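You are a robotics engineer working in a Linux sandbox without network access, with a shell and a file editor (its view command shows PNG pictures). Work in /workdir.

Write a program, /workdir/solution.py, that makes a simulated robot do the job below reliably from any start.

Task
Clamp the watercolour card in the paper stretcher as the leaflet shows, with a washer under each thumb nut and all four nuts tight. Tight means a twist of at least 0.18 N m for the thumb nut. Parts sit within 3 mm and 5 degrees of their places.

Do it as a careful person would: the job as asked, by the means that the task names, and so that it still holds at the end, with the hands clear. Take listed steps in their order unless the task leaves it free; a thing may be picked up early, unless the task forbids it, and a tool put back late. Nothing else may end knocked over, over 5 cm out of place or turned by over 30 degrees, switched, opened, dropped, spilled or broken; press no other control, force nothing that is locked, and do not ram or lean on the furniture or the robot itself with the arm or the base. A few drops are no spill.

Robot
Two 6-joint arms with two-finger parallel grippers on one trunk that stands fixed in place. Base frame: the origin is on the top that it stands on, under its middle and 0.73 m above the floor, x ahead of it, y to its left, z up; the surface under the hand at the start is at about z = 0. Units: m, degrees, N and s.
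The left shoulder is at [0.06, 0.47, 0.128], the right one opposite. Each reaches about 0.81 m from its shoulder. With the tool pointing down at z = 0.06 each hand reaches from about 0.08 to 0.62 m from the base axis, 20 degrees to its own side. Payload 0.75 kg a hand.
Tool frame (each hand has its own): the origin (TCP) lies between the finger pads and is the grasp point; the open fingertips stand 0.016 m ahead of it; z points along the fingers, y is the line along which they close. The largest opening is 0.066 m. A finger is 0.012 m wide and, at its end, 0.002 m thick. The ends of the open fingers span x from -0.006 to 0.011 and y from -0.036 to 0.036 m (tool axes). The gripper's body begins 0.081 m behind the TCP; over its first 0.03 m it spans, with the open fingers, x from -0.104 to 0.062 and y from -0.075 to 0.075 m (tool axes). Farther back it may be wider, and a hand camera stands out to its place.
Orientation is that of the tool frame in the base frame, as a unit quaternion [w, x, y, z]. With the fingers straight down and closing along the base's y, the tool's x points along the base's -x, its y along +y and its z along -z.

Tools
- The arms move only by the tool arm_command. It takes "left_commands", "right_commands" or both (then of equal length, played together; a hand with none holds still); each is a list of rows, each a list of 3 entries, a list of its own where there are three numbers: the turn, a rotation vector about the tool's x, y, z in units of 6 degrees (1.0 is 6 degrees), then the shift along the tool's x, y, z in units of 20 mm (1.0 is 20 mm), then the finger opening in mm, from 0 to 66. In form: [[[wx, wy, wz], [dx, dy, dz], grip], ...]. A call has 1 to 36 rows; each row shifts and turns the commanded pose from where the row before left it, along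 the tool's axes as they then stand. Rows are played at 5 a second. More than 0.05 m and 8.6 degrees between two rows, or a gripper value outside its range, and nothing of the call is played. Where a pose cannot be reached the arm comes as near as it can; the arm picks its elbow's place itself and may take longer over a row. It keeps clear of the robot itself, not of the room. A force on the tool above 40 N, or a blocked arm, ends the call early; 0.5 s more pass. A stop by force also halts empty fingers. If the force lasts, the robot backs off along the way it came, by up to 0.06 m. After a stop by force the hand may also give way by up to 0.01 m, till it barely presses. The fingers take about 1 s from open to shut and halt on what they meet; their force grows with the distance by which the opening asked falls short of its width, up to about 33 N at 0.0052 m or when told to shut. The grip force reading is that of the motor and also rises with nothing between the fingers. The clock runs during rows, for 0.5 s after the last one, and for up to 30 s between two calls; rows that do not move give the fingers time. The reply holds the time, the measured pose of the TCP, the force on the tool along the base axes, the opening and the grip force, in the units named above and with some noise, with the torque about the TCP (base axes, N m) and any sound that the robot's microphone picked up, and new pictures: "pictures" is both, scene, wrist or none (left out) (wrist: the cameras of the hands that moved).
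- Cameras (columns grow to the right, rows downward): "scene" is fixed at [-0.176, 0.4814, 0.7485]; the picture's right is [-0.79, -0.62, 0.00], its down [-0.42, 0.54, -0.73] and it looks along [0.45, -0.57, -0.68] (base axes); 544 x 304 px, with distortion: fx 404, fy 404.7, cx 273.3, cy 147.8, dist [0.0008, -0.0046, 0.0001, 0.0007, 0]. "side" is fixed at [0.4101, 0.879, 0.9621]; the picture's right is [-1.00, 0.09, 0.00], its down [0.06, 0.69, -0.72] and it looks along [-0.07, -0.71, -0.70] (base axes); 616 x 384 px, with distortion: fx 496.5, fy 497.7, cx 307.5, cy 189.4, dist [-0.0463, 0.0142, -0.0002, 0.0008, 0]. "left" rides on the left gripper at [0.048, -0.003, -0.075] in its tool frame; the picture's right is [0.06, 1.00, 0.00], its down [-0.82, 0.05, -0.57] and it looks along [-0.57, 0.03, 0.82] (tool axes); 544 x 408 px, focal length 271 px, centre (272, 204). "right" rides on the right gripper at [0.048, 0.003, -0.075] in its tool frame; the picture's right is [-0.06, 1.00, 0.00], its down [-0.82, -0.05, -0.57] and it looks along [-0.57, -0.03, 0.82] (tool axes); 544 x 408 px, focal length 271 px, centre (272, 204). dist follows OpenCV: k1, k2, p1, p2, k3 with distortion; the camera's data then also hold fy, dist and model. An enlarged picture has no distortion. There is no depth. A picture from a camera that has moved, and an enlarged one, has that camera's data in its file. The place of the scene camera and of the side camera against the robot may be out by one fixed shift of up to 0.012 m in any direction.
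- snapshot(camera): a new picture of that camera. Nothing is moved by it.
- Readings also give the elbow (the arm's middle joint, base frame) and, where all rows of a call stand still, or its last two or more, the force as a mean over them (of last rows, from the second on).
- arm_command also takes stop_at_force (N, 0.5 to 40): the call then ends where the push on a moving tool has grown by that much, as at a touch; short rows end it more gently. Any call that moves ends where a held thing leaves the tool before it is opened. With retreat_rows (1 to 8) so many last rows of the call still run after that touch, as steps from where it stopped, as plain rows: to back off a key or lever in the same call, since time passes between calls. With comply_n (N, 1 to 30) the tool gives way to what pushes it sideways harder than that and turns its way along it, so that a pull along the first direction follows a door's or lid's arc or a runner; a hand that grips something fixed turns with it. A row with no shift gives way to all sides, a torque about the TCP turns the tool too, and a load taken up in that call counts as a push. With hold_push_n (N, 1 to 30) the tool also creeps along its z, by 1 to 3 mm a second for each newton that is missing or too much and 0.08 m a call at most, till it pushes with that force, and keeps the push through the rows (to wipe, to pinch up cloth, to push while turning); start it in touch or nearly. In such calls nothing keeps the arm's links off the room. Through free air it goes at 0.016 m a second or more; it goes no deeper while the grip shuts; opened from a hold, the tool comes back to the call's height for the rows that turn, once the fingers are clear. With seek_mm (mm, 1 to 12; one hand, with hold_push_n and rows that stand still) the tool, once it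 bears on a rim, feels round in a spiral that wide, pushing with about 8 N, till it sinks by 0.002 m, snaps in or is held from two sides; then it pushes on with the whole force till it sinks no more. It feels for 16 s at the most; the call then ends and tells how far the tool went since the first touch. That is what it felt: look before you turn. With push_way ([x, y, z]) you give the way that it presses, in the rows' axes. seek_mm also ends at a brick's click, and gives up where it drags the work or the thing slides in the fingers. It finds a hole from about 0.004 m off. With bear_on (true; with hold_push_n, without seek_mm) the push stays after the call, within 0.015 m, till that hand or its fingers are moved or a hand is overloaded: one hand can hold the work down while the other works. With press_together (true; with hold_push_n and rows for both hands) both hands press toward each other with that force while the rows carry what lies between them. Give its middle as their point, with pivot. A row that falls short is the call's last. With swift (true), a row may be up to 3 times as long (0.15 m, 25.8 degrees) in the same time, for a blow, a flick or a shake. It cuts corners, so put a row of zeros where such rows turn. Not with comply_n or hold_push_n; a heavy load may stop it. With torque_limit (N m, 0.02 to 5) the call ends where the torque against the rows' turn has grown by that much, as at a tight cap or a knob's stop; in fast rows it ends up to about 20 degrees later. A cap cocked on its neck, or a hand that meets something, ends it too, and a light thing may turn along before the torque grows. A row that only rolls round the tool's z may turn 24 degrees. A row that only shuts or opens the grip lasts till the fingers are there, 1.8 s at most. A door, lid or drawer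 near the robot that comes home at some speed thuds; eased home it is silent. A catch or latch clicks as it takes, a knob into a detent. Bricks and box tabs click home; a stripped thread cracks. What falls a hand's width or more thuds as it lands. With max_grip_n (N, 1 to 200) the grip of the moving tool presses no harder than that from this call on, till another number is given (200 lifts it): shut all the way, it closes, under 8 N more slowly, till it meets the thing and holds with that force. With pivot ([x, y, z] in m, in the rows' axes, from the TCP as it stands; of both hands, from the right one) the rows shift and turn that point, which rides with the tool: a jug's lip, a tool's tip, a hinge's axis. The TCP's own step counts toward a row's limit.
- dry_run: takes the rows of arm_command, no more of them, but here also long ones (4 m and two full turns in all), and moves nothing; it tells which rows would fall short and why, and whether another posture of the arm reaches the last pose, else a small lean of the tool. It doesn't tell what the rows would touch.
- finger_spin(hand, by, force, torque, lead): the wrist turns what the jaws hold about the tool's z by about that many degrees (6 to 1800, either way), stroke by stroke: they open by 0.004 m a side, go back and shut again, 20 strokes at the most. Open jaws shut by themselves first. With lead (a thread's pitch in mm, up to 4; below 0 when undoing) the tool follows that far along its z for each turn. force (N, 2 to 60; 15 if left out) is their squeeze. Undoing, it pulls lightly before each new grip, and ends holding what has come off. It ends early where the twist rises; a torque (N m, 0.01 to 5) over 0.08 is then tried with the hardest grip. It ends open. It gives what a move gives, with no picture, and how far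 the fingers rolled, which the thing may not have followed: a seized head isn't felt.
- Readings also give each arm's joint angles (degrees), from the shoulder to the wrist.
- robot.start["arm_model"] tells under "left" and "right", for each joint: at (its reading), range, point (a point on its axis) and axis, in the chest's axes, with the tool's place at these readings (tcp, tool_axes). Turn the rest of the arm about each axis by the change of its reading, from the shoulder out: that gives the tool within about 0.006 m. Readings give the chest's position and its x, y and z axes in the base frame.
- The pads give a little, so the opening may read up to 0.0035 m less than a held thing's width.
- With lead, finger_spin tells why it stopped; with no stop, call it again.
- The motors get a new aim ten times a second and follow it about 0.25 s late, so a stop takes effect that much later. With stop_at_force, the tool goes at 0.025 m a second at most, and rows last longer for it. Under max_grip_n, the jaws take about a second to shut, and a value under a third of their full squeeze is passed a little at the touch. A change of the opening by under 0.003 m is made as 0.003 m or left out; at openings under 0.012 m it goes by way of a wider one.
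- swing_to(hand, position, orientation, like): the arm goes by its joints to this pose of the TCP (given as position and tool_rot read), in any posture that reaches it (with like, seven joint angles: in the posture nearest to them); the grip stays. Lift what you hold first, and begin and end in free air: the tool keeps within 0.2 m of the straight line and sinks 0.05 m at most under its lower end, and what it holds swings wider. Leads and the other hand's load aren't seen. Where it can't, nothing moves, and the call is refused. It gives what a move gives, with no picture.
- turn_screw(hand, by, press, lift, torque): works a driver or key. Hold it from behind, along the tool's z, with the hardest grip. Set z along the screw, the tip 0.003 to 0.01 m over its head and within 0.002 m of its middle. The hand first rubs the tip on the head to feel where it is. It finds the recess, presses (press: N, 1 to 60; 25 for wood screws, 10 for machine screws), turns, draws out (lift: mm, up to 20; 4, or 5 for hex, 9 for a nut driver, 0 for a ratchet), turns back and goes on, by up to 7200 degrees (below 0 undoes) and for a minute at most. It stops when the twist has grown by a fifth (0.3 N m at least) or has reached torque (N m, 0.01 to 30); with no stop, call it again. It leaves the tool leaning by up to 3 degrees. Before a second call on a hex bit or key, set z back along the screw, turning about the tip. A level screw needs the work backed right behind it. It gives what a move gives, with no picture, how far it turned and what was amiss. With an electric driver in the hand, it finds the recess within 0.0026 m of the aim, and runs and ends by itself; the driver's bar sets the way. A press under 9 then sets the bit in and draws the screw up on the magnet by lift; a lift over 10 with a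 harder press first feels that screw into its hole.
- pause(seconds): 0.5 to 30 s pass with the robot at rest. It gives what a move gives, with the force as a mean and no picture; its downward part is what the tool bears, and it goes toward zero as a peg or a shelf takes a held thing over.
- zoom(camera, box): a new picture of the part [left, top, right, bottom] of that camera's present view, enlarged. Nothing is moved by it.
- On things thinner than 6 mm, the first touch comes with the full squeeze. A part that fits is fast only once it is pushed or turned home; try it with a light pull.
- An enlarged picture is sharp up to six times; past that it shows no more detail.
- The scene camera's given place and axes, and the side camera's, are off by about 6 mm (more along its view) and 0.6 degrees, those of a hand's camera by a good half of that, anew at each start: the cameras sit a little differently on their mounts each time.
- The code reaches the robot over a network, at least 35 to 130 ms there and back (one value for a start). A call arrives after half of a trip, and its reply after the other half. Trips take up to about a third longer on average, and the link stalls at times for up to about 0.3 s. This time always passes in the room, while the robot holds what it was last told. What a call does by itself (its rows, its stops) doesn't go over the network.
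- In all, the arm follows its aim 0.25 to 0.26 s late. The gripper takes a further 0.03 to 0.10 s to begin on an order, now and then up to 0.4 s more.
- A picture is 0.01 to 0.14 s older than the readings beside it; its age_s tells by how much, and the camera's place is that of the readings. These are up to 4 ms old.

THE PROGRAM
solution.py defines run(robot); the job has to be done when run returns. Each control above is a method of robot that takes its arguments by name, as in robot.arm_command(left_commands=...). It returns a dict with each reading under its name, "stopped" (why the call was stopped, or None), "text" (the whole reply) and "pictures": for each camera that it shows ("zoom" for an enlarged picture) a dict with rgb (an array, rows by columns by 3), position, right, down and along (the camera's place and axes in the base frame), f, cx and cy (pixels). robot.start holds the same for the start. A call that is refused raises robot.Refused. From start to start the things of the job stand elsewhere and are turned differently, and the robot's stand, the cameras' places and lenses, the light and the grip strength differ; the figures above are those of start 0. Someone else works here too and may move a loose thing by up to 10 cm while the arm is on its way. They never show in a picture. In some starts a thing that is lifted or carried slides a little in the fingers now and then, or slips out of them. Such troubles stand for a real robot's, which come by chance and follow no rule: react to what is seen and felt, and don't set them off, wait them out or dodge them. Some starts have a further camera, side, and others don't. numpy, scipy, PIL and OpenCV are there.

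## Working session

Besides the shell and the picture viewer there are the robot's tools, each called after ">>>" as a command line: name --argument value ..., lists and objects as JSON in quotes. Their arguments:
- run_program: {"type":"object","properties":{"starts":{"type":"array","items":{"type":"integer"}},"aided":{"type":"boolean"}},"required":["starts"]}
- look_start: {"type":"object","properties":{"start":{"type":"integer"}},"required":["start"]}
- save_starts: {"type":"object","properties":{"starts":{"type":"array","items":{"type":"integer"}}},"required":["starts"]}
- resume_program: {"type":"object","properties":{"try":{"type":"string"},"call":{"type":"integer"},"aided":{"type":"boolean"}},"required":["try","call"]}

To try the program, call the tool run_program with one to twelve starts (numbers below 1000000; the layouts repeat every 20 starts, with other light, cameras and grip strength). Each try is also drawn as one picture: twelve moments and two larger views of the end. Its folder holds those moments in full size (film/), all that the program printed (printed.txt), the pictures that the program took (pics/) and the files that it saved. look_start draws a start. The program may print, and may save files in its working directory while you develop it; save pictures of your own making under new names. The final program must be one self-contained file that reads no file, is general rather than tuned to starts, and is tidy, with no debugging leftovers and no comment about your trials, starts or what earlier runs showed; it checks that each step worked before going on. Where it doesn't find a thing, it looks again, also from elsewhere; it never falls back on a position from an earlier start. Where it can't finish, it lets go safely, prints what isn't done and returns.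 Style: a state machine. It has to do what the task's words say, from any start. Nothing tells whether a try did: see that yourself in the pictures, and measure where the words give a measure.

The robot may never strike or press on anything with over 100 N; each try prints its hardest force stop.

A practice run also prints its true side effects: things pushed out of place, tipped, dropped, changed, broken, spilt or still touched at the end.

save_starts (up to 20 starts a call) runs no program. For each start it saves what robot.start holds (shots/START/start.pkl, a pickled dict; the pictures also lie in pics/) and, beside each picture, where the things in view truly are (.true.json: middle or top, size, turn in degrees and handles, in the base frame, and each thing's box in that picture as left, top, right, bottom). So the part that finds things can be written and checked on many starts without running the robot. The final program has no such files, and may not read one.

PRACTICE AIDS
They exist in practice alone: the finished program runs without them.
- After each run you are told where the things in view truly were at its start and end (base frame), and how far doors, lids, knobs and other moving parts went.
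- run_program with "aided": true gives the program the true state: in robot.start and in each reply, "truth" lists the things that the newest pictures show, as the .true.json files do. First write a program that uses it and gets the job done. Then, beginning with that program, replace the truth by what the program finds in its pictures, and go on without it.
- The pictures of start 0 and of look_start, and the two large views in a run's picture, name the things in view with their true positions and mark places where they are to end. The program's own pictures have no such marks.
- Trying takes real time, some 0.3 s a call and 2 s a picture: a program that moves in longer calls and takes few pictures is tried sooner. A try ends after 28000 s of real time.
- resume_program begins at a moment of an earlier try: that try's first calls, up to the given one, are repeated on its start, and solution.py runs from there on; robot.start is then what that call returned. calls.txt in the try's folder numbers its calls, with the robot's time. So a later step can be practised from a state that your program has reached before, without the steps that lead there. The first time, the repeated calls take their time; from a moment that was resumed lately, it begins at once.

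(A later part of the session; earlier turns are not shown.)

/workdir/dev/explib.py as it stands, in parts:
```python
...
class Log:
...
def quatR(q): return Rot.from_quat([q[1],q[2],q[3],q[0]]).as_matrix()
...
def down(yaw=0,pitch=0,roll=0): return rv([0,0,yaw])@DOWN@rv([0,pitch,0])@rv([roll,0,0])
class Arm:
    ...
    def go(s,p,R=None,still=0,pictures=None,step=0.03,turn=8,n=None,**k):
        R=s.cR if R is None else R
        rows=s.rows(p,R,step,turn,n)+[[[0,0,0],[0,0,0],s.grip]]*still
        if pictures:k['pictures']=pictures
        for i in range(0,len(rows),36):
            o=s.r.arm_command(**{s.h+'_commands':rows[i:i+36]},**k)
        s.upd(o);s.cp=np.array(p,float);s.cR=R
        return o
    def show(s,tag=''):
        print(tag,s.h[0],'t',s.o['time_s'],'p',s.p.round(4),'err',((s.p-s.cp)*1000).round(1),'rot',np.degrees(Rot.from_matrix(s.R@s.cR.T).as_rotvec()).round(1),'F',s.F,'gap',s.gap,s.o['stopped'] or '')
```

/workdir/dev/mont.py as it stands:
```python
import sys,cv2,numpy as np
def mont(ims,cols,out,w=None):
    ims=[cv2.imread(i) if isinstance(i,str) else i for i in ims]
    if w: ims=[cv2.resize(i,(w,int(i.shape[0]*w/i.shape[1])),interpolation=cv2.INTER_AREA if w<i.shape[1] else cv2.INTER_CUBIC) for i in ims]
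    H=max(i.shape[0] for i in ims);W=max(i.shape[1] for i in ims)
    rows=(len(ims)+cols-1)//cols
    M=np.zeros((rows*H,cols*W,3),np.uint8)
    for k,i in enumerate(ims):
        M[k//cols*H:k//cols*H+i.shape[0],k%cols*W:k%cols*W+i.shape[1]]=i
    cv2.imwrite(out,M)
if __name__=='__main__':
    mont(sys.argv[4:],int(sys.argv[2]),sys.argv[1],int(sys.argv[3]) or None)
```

View /workdir/dev/m.png

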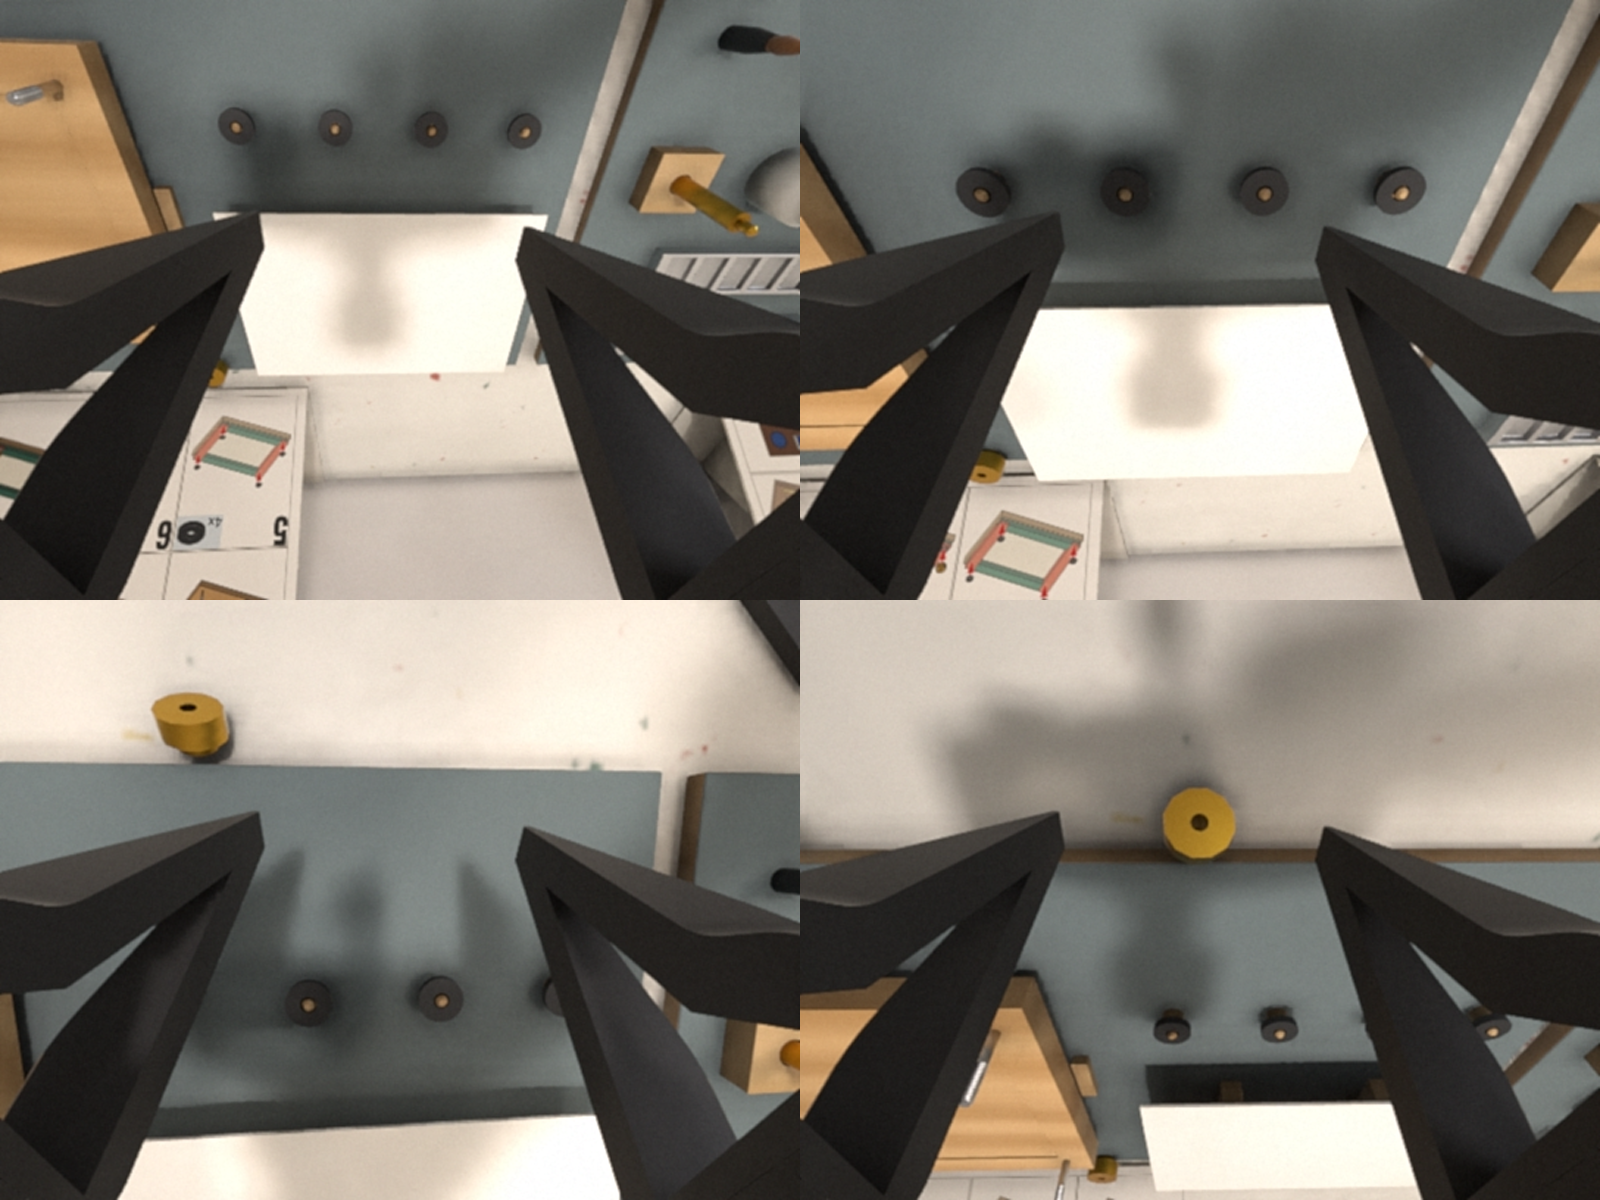

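View /workdir/runs/003_start0/film.png

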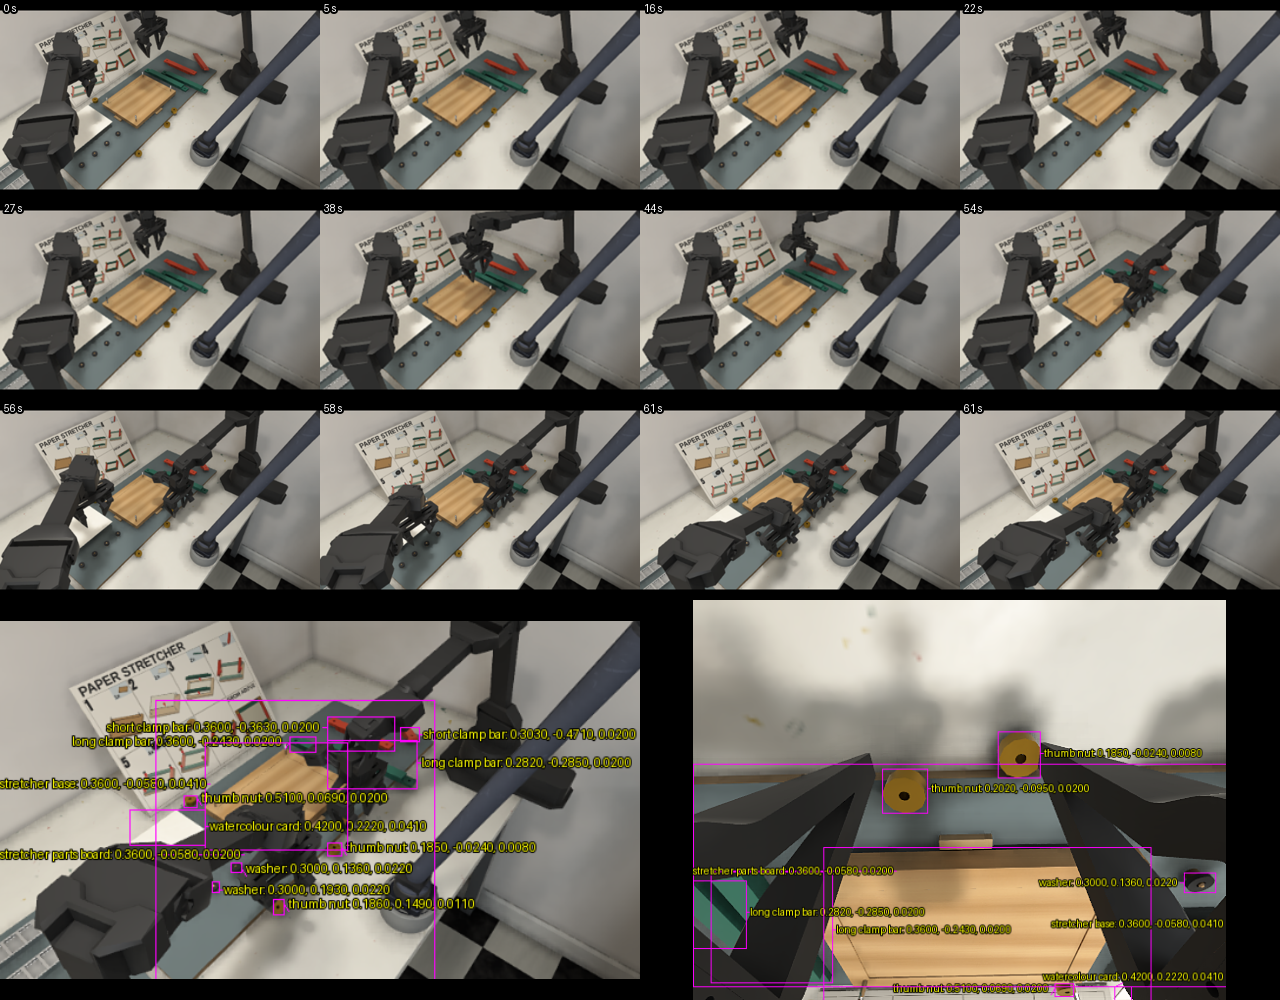

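```bash
cd /workdir; cat >> dev/explib.py <<'E'
def proj(pic,P):
    d=np.asarray(P,float)-pic['position'];z=d@pic['along']
    return np.stack([pic['cx']+pic['f']*(d@pic['right'])/z,pic['cy']+pic.get('fy',pic['f'])*(d@pic['down'])/z],-1)
def zoomat(robot,cam,pic,P,w=120):
    u,v=proj(pic,P);h=w*0.75
    l=int(np.clip(u-w/2,0,544-w));t=int(np.clip(v-h/2,0,408-h))
    return robot.zoom(camera=cam,box=[l,t,l+w,int(t+h)])
E
cat dev/explib.py > solution.py; cat >> solution.py <<'E'
def run(robot):
    robot=Log(robot)
    L=Arm(robot,'left');R=Arm(robot,'right')
    def view(A,p,Rm,pts,w=130):
        o=A.go(p,Rm,still=2,pictures='wrist');A.show('view')
        for P in pts: zoomat(robot,A.h,o['pictures'][A.h],P,w)
    R.go([0.2,-0.2,0.15],down(90))
    view(R,[0.18,0.07,0.07],down(90),[[0.186,0.149,0.011]])
    R.go([0.2,-0.2,0.15],down(0))
    view(R,[0.13,-0.095,0.05],down(0,-20),[[0.202,-0.095,0.02],[0.278,-0.171,0.05]])
    R.go([0.2,-0.2,0.15],down(0))
    view(R,[0.25,-0.171,0.1],down(0),[[0.278,-0.171,0.05]])
    view(R,[0.24,-0.243,0.1],down(0),[[0.25,-0.243,0.02]])
    view(R,[0.27,-0.363,0.07],down(0),[[0.28,-0.363,0.02]],170)
    R.go([0.3,-0.4,0.15],down(90))
    view(R,[0.42,-0.44,0.06],down(90),[[0.44,-0.363,0.02]],170)
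    R.go([0.42,-0.44,0.15])
    view(R,[0.46,-0.32,0.06],down(90),[[0.47,-0.243,0.02]],170)
    R.go([0.35,-0.3,0.2],down(0))
    for g in (40,26,20,10,0):
        R.grip=g;view(R,R.cp,R.cR,[])
    L.go([0.2,0.25,0.15],down(0))
    view(L,[0.23,0.25,0.05],down(0,-20),[[0.3,0.25,0.02],[0.36,0.17,0.03],[0.36,0.28,0.03]])
    L.go([0.2,0.25,0.15],down(0))
    view(L,[0.3,0.25,0.06],down(0),[[0.3,0.25,0.02]])
    L.go([0.3,0.25,0.15],down(0))
    view(L,[0.3,0.25,0.2],down(-90),[])
    view(L,[0.3,0.15,0.1],down(-90),[[0.278,0.055,0.05]])
E
```

```text
(no output)
```

>>> run_program --starts '[0]'

```text
start 0: the program ran to its end; ended at 51 s after 38 calls; force stops 0; side effects: none; picture: runs/004_start0/film.png
truly, at the start (base frame, m): watercolour card middle [0.42, 0.222, 0.041], turned -90.0 degrees; long clamp bar middle [0.36, -0.243, 0.02], turned 0.0 degrees; short clamp bar middle [0.36, -0.363, 0.02], turned 0.0 degrees; long clamp bar middle [0.282, -0.285, 0.02], turned -179.0 degrees; short clamp bar middle [0.303, -0.471, 0.02], turned 139.0 degrees; washer middle [0.3, 0.307, 0.022], turned -90.0 degrees; washer middle [0.3, 0.25, 0.022], turned -90.0 degrees; washer middle [0.3, 0.193, 0.022], turned -90.0 degrees; washer middle [0.3, 0.136, 0.022], turned -90.0 degrees; thumb nut middle [0.185, -0.024, 0.008], turned -5.0 degrees; thumb nut middle [0.186, 0.149, 0.011], turned -155.0 degrees; thumb nut middle [0.202, -0.095, 0.02], turned 50.0 degrees; thumb nut middle [0.51, 0.069, 0.02], turned 65.0 degrees; stretcher base middle [0.36, -0.058, 0.041], turned -90.0 degrees; stretcher parts board middle [0.36, -0.058, 0.02], turned -90.0 degrees; brush handle middle [0.33, 0.417, 0.053], turned -90.0 degrees
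truly, at the end (base frame, m): watercolour card middle [0.42, 0.222, 0.041], turned -90.0 degrees; long clamp bar middle [0.36, -0.243, 0.02], turned 0.0 degrees; short clamp bar middle [0.36, -0.363, 0.02], turned 0.0 degrees; long clamp bar middle [0.282, -0.285, 0.02], turned -179.0 degrees; short clamp bar middle [0.303, -0.471, 0.02], turned 139.0 degrees; washer middle [0.3, 0.307, 0.022], turned -90.0 degrees; washer middle [0.3, 0.25, 0.022], turned -90.0 degrees; washer middle [0.3, 0.193, 0.022], turned -90.0 degrees; washer middle [0.3, 0.136, 0.022], turned -90.0 degrees; thumb nut middle [0.185, -0.024, 0.008], turned -5.0 degrees; thumb nut middle [0.186, 0.149, 0.011], turned -155.0 degrees; thumb nut middle [0.202, -0.095, 0.02], turned 50.0 degrees; thumb nut middle [0.51, 0.069, 0.02], turned 65.0 degrees; stretcher base middle [0.36, -0.058, 0.041], turned -90.0 degrees; stretcher parts board middle [0.36, -0.058, 0.02], turned -90.0 degrees; brush handle middle [0.33, 0.417, 0.053], turned -90.0 degrees
view r t 5.6 p [0.1854 0.0468 0.0764] err [  5.4 -23.2   6.4] rot [-0.4 -0.6  0. ] F [ -2.2 -10.   -0.6] gap 0.0659 
view r t 10.2 p [ 0.1693 -0.1674  0.1124] err [ 39.3 -72.4  62.4] rot [0.9 9.6 0. ] F [0.6 0.6 2.8] gap 0.0659 
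view r t 13.8 p [ 0.2903 -0.2458  0.1356] err [ 40.3 -74.8  35.6] rot [ 0.1 10.2  0. ] F [-3.5 -3.  -1.6] gap 0.0659 
view r t 15.5 p [ 0.2845 -0.3136  0.1363] err [ 44.5 -70.6  36.3] rot [ 0.7 10.1 -0.1] F [4.5 3.8 0. ] gap 0.0659 
view r t 17.7 p [ 0.3083 -0.4332  0.1044] err [ 38.3 -70.2  34.4] rot [ 1.3  9.5 -0.1] F [0.7 0.8 2.8] gap 0.0659 
view r t 23.0 p [ 0.4508 -0.5083  0.0645] err [ 30.8 -68.3   4.5] rot [ 1.3 10.5  0. ] F [-6.5  1.6 -0.4] gap 0.0659 
view r t 26.5 p [ 0.4916 -0.3937  0.0582] err [ 31.6 -73.7  -1.8] rot [ 0.9 10.5  0.3] F [-6.2 -1.6 -1.5] gap 0.0659 
view r t 31.3 p [ 0.41   -0.3761  0.21  ] err [ 60.  -76.1  10. ] rot [ 0.7 11.2  0.1] F [ 2.4  0.8 -0.5] gap 0.04 
view r t 32.7 p [ 0.4104 -0.3752  0.2102] err [ 60.4 -75.2  10.2] rot [ 0.7 11.1  0.1] F [ 3.3 -0.3 -0.5] gap 0.0259 
view r t 34.1 p [ 0.41   -0.3757  0.2107] err [ 60.  -75.7  10.7] rot [ 0.5 11.3  0.1] F [ 0.9 -0.6 -1.9] gap 0.02 
view r t 35.5 p [ 0.41   -0.3748  0.2109] err [ 60.  -74.8  10.9] rot [ 0.7 11.1  0.1] F [ 3.2  1.3 -0.1] gap 0.01 
view r t 37.0 p [ 0.4101 -0.3753  0.2111] err [ 60.1 -75.3  11.1] rot [ 0.6 11.   0.1] F [ 1.9 -0.4 -1.3] gap 0.0 
view l t 40.9 p [0.2349 0.2482 0.054 ] err [ 4.9 -1.8  4. ] rot [-0.5 -0.6  0.3] F [1.5 0.2 2.5] gap 0.0659 
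view l t 44.6 p [0.2972 0.2514 0.0608] err [-2.8  1.4  0.8] rot [ 0.1 -0.1  0.1] F [-4.1  2.3  0.2] gap 0.0659 
view l t 49.3 p [0.2985 0.2511 0.1948] err [-1.5  1.1 -5.2] rot [0.6 0.5 0.4] F [ 0.1  0.7 -3.2] gap 0.0659 
view l t 51.3 p [0.2995 0.1541 0.1011] err [-0.5  4.1  1.1] rot [ 0.3  0.  -0.2] F [-3.8  5.9  0. ] gap 0.0659
```

```bash
cd /workdir; cat > dev/rd.py <<'E'
import pickle,os
def load(run):
    import glob
    d=glob.glob(f'/workdir/runs/{run}*')[0]
    out=[]
    with open(d+'/log.pkl','rb') as f:
        while True:
            try: out.append(pickle.load(f))
            except (EOFError,pickle.UnpicklingError): break
    return out
def extra(o):
    return [l for l in o['text'].split('\n') if not (l.startswith(('left_','right_','chest','time_s')))]
E
python3 - <<'E'
import sys; sys.path.insert(0,'dev')
from rd import *
L=load('004')
for i,(n,k,o) in enumerate(L[:10]):
    print(i,n,o.get('right_position'),o.get('right_joint angles'),o['stopped'],extra(o))
print([k for k in L[2][2]])
E
python3 dev/mont.py dev/m.png 4 400 $(ls runs/004_start0/pics/0*.png | grep -v 000_)
```

```text
0 start [0.3309, -0.1205, 0.2533] [52.2, 18.8, 0.0, 59.6, 0.0, 102.9, 51.7] None []
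1 arm_command [0.2027, -0.1988, 0.1504] [62.5, -7.9, 0.0, 114.1, -0.4, 73.6, -26.4] None ["right joints allow a turn about the tool's z of: [200.0, -140.0]"]
2 arm_command [0.1854, 0.0468, 0.0764] [76.6, 39.3, 0.0, 59.5, -0.6, 81.4, -13.4] None ["right hand out of reach, approached as far as the arm can: row 10 (row 10: the arm would meet the robot's body; short by 0.022 m and 0.0 degrees)", "right joints allow a turn about the tool's z of: [180.0, -160.0]"]
3 zoom None None None ['4.18 times; it has an f, cx and cy of its own']
4 arm_command [0.2016, -0.2175, 0.1565] [60.9, -11.7, 0.0, 116.7, -0.3, 74.4, 60.4] None ["right joints allow a turn about the tool's z of: [110.0, -230.0]"]
5 arm_command [0.1693, -0.1674, 0.1124] [76.3, -4.7, 0.0, 118.9, -11.1, 62.8, 81.2] None ["right hand out of reach, approached as far as the arm can: row 4 (row 4: the arm would meet the robot's body; short by 0.027 m and 3.0 degrees)", "right joints allow a turn about the tool's z of: [90.0, -250.0]"]
6 zoom None None None ['4.18 times; it has an f, cx and cy of its own']
7 zoom None None None ['4.18 times; it has an f, cx and cy of its own']
8 arm_command [0.2502, -0.2757, 0.1923] [40.9, -11.3, 0.0, 109.9, 6.5, 88.7, 40.4] None ["right joints allow a turn about the tool's z of: [130.0, -210.0]"]
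9 arm_command [0.2903, -0.2458, 0.1356] [40.1, 0.6, 0.0, 107.9, 6.8, 79.3, 38.4] None ["right joints allow a turn about the tool's z of: [130.0, -210.0]"]
['stopped', 'text', 'time_s', 'left_position', 'left_tool_rot', 'left_force', 'left_ft_torque', 'left_finger_gap', 'left_gripper_force', 'left_joint angles', 'left_elbow', 'right_position', 'right_tool_rot', 'right_force', 'right_ft_torque', 'right_finger_gap', 'right_gripper_force', 'right_joint angles', 'right_elbow', 'right hand out of reach, approached as far as the arm can', "right joints allow a turn about the tool's z of", 'chest position', 'chest axes', 'pictures']
```

View /workdir/dev/m.png

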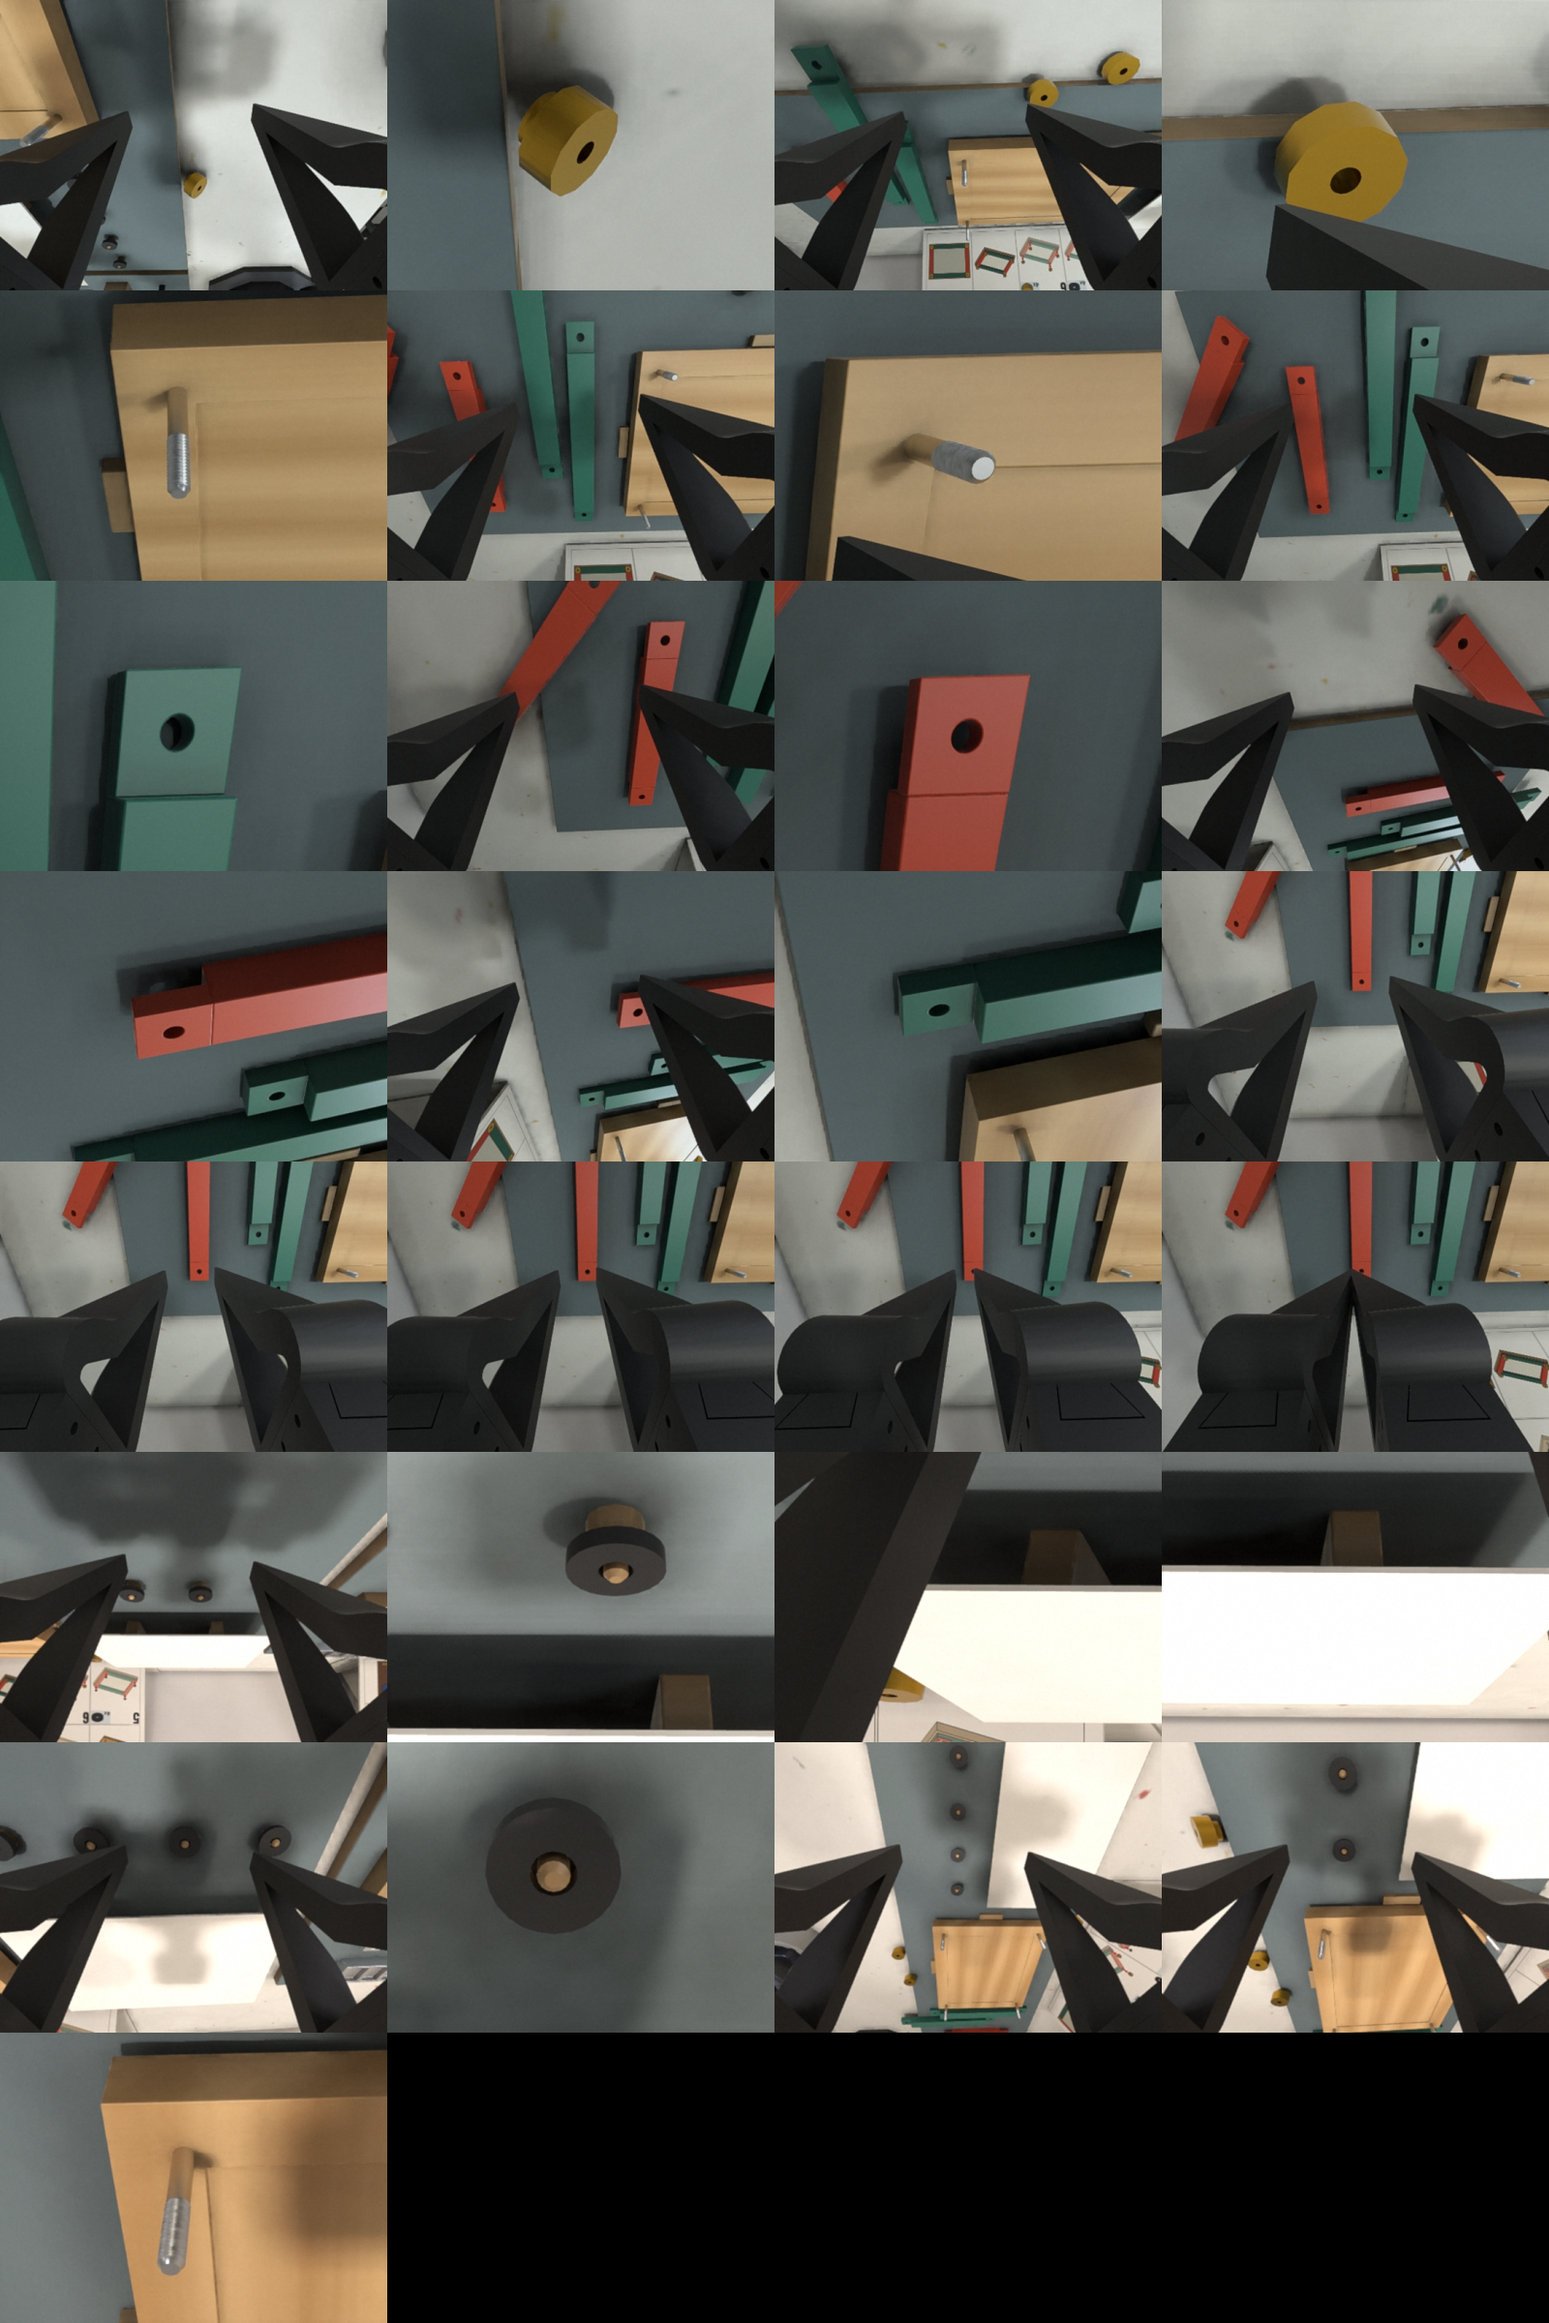

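```bash
cd /workdir; python3 - <<'E'
import pickle,sys,numpy as np
sys.path.insert(0,'dev')
from explib import *
from mont import mont
np.set_printoptions(precision=4,suppress=True,linewidth=200)
ims=[]
for s in range(20):
    st=pickle.load(open(f'shots/{s}/start.pkl','rb'))
    out=[]
    for h in ('left','right'):
        p=st['pictures'][h];R=quatR(st[h+'_tool_rot'])
        C=np.stack([p['right'],p['down'],p['along']],1)
        out+= [p['f'],p['cx'],p['cy'],p.get('dist'),R.T@(p['position']-st[h+'_position']),(R.T@C)[:,2]]
    if s<6: print(s,*out,st['pictures']['scene']['f'],st['pictures']['scene']['rgb'].shape)
    ims.append(st['pictures']['right']['rgb'][...,::-1].copy())
mont(ims,5,'dev/m.png',320)
E
```

```text
0 271.2 272.0 204.0 None [ 0.0473 -0.0035 -0.0743] [-0.5737  0.0339  0.8184] 271.2 272.0 204.0 None [ 0.0484  0.0033 -0.0745] [-0.5736 -0.0339  0.8184] 404.0 (304, 544, 3)
1 271.2 272.0 204.0 None [ 0.0472 -0.0023 -0.0742] [-0.5745  0.0332  0.8178] 271.2 272.0 204.0 None [ 0.0485  0.0024 -0.074 ] [-0.5744 -0.0351  0.8179] 381.9 (304, 544, 3)
2 271.2 272.0 204.0 None [ 0.0476 -0.002  -0.0742] [-0.5743  0.0354  0.8179] 271.2 272.0 204.0 None [ 0.0479  0.0022 -0.0744] [-0.5741 -0.0338  0.8182] 414.6 (304, 544, 3)
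3 271.2 272.0 204.0 None [ 0.0479 -0.0033 -0.0743] [-0.574   0.0338  0.8181] 271.2 272.0 204.0 None [ 0.0477  0.0035 -0.0744] [-0.5744 -0.0339  0.8179] 401.7 (304, 544, 3)
4 271.2 272.0 204.0 None [ 0.0479 -0.0035 -0.0743] [-0.5745  0.0353  0.8177] 271.2 272.0 204.0 None [ 0.0483  0.0038 -0.0742] [-0.5741 -0.033   0.818 ] 360.0 (304, 544, 3)
5 271.2 272.0 204.0 None [ 0.0479 -0.0035 -0.0743] [-0.5737  0.0348  0.8183] 271.2 272.0 204.0 None [ 0.0479  0.0039 -0.0743] [-0.5739 -0.0355  0.8182] 410.8 (304, 544, 3)
```

View /workdir/dev/m.png

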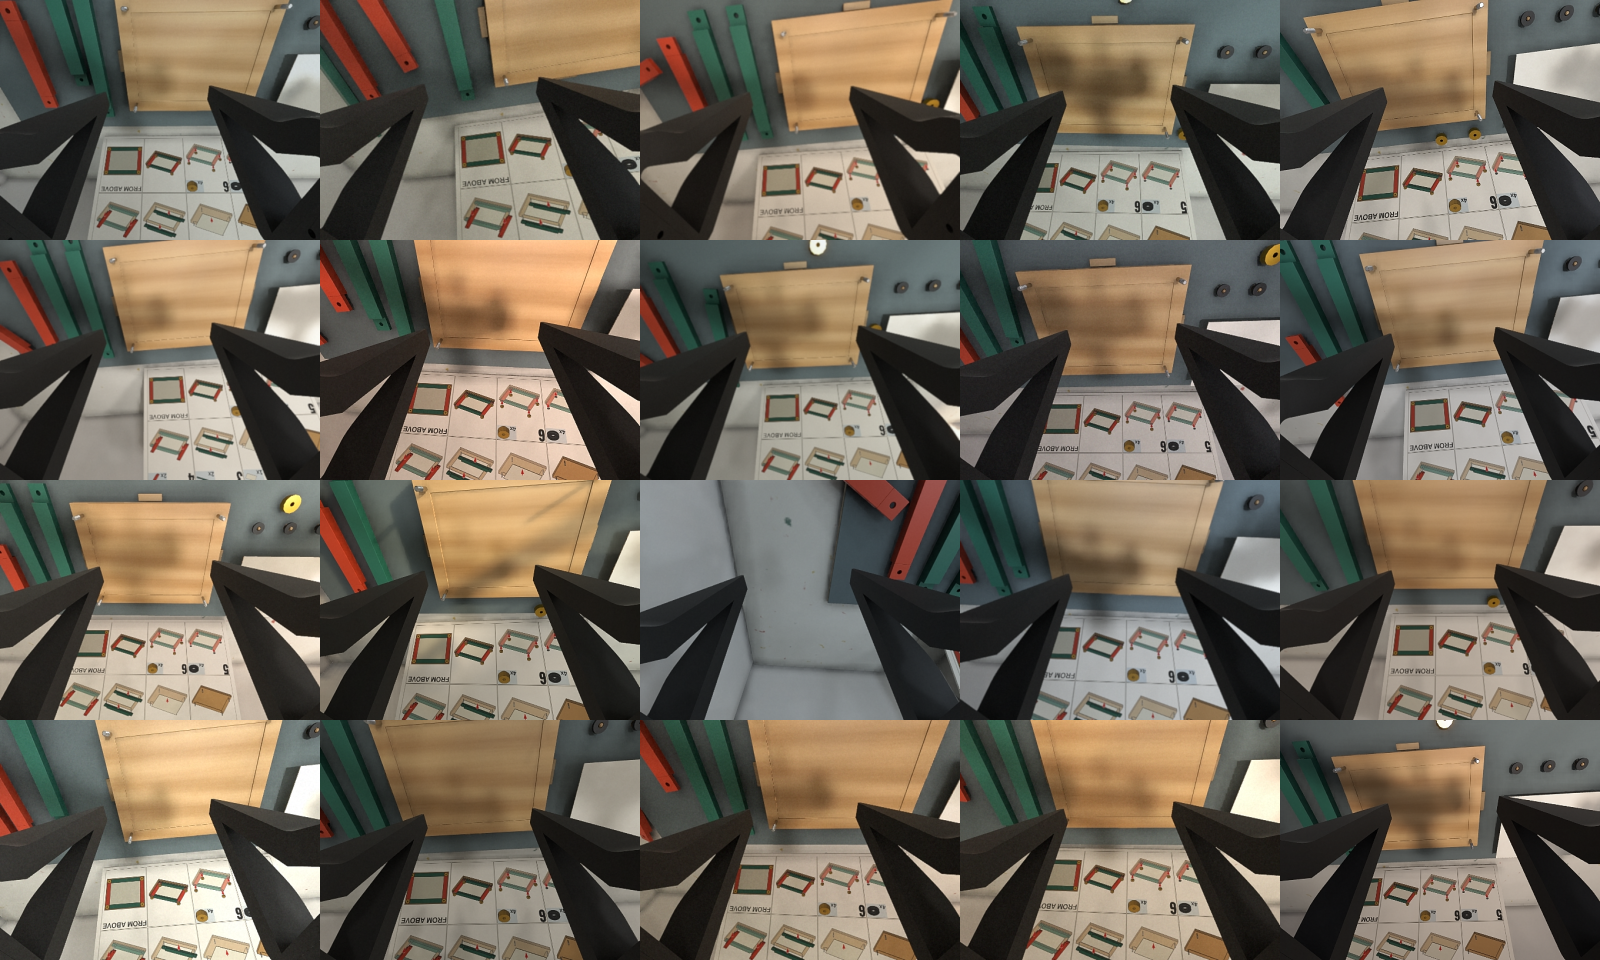

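```bash
cd /workdir
python3 - <<'E'
import pickle,sys,json,numpy as np,cv2
sys.path.insert(0,'dev')
from explib import *
np.set_printoptions(precision=2,suppress=True,linewidth=200)
# colour samples from the scene-independent dominant clusters of the hand pictures
for s in range(20):
    st=pickle.load(open(f'shots/{s}/start.pkl','rb'))
    line=f'{s:2d}'
    for h in ('right','left'):
        im=cv2.blur(st['pictures'][h]['rgb'],(3,3)).astype(float)+2
        a=np.log(im[...,0]/im[...,1]);b=np.log(im[...,2]/im[...,1]);v=im[...,1]
        top=np.zeros(v.shape,bool);top[:140]=1
        M={'wood':top&(a>0.1)&(a<0.5)&(b<-0.2)&(v>60),'green':top&(a<-0.4)&(v>30),'red':top&(a>0.65),'board':top&(a>-0.35)&(a<0.03)&(b>-0.15)&(v>50)&(v<140),'white':~top&(abs(a)<0.25)&(abs(b)<0.25)&(v>120)&(v<240)}
        for k,m in M.items():
            if h=='left' and k in('green','red','wood'):continue
            line+=f' {k[:2]}({np.median(a[m]):5.2f},{np.median(b[m]):5.2f},{np.median(v[m]):3.0f})' if m.sum()>200 else ' '*20
        line+=' |'
    print(line)
E
```

```text
 0 wo( 0.16,-0.30,152) gr(-0.65,-0.15, 84) re( 0.92,-0.32, 53) bo(-0.13, 0.01, 76) wh(-0.01,-0.05,165) | bo(-0.05,-0.03,107) wh( 0.07,-0.08,186) |
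 1 wo( 0.21,-0.37,145) gr(-0.55,-0.18, 96) re( 0.95,-0.37, 53) bo(-0.08,-0.04, 72) wh( 0.03,-0.10,150) | bo(-0.04,-0.06, 91) wh( 0.06,-0.12,183) |
 2 wo( 0.24,-0.36,165) gr(-0.54,-0.21,101) re( 1.01,-0.41, 56) bo(-0.05,-0.05, 94) wh( 0.08,-0.11,171) | bo(-0.06,-0.03,107) wh( 0.07,-0.09,187) |
 3 wo( 0.17,-0.34,131) gr(-0.71,-0.17, 65)                     bo(-0.15, 0.01, 97) wh(-0.01,-0.06,173) | bo(-0.10, 0.02,112) wh( 0.02,-0.04,175) |
 4 wo( 0.20,-0.33,151) gr(-0.63,-0.14, 74)                     bo(-0.09, 0.01, 97) wh( 0.03,-0.05,179) | bo(-0.06,-0.06, 95) wh( 0.06,-0.11,169) |
 5 wo( 0.21,-0.31,172) gr(-0.59,-0.18, 80) re( 0.98,-0.36, 55) bo(-0.08, 0.00, 88) wh( 0.04,-0.07,175) | bo(-0.08, 0.01,112) wh( 0.04,-0.05,193) |
 6 wo( 0.30,-0.37,172) gr(-0.51,-0.22, 72) re( 1.10,-0.45, 61) bo( 0.01,-0.04, 86) wh( 0.13,-0.11,182) | bo(-0.08, 0.03, 95) wh( 0.04,-0.03,163) |
 7 wo( 0.19,-0.34,141) gr(-0.65,-0.19, 58) re( 1.00,-0.41, 50) bo(-0.12, 0.00, 98) wh( 0.02,-0.07,166) | bo(-0.15, 0.03, 98) wh(-0.01,-0.04,169) |
 8 wo( 0.24,-0.32,123) gr(-0.62,-0.13, 66)                     bo(-0.07, 0.03, 91) wh( 0.05,-0.03,161) | bo(-0.15, 0.06, 78) wh(-0.03, 0.01,145) |
 9 wo( 0.18,-0.25,150) gr(-0.66,-0.13, 75)                     bo(-0.12, 0.06, 90) wh( 0.01,-0.02,166) | bo(-0.07, 0.06,113) wh( 0.06,-0.01,191) |
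10 wo( 0.24,-0.38,159) gr(-0.55,-0.22, 95) re( 0.98,-0.39, 65) bo(-0.05,-0.04,107) wh( 0.07,-0.10,193) | bo(-0.11,-0.01,117) wh( 0.01,-0.05,211) |
11 wo( 0.23,-0.39,166) gr(-0.69,-0.26, 92) re( 1.06,-0.51, 62) bo(-0.07,-0.06, 91) wh( 0.05,-0.10,163) | bo(-0.09,-0.02, 96) wh( 0.02,-0.07,169) |
12                     gr(-0.55,-0.07, 91) re( 0.78,-0.16, 62) bo(-0.04, 0.01,117) wh(-0.04, 0.01,139) | bo(-0.10, 0.02, 90) wh( 0.02,-0.05,174) |
13 wo( 0.16,-0.26,141) gr(-0.71,-0.10, 65) re( 1.00,-0.27, 21) bo(-0.15, 0.08, 85) wh(-0.02, 0.01,168) | bo(-0.17, 0.08, 90) wh(-0.04, 0.01,151) |
14 wo( 0.24,-0.36,129) gr(-0.60,-0.19, 73)                     bo(-0.06,-0.01, 70) wh( 0.07,-0.08,160) | bo(-0.09,-0.01, 94) wh( 0.02,-0.08,179) |
15 wo( 0.19,-0.32,196) gr(-0.59,-0.18,106) re( 0.97,-0.38, 45) bo(-0.09,-0.02,110) wh( 0.02,-0.08,193) | bo(-0.11, 0.01, 99) wh( 0.01,-0.05,181) |
16 wo( 0.22,-0.37,112) gr(-0.63,-0.20, 65)                     bo(-0.09,-0.02, 67) wh( 0.04,-0.08,145) | bo(-0.18, 0.01, 90) wh(-0.05,-0.05,171) |
17 wo( 0.26,-0.39,143) gr(-0.55,-0.25, 68) re( 1.07,-0.48, 51) bo(-0.03,-0.06, 72) wh( 0.08,-0.12,165) | bo(-0.08,-0.05,101) wh( 0.04,-0.10,154) |
18 wo( 0.27,-0.41,156) gr(-0.55,-0.25, 85) re( 1.03,-0.43, 30) bo(-0.03,-0.07, 85) wh( 0.09,-0.13,170) | bo(-0.06, 0.00, 96) wh( 0.05,-0.07,165) |
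19 wo( 0.26,-0.35,115) gr(-0.66,-0.16, 59)                     bo(-0.04,-0.02,104) wh( 0.08,-0.08,153) | bo(-0.03,-0.02, 88) wh( 0.08,-0.07,145) |
```

```bash
cd /workdir; python3 - <<'E'
import sys; sys.path.insert(0,'dev')
from rd import *
from mont import mont
import cv2,numpy as np
L=load('004')
ims=[]
for i,(n,k,o) in enumerate(L):
    if n=='arm_command' and 'right' in o.get('pictures',{}) and (o['right_finger_gap']<0.06 or i>=20):
        print(i,o['right_finger_gap'])
        if round(o['right_finger_gap']*1000) in (66,26,10,0):
            im=(255*(o['pictures']['right']['rgb'][...,::-1]/255.)**0.55).astype(np.uint8)
            im=cv2.resize(im,None,fx=1.5,fy=1.5,interpolation=cv2.INTER_CUBIC)
            for x in range(0,544,50):
                for y in range(0,408,50):
                    cv2.circle(im,(int(x*1.5),int(y*1.5)),1,(0,255,255),-1)
            ims.append(im)
mont(ims[-4:],2,'dev/m.png')
E
```

```text
22 0.04
23 0.0259
24 0.02
25 0.01
26 0.0
```

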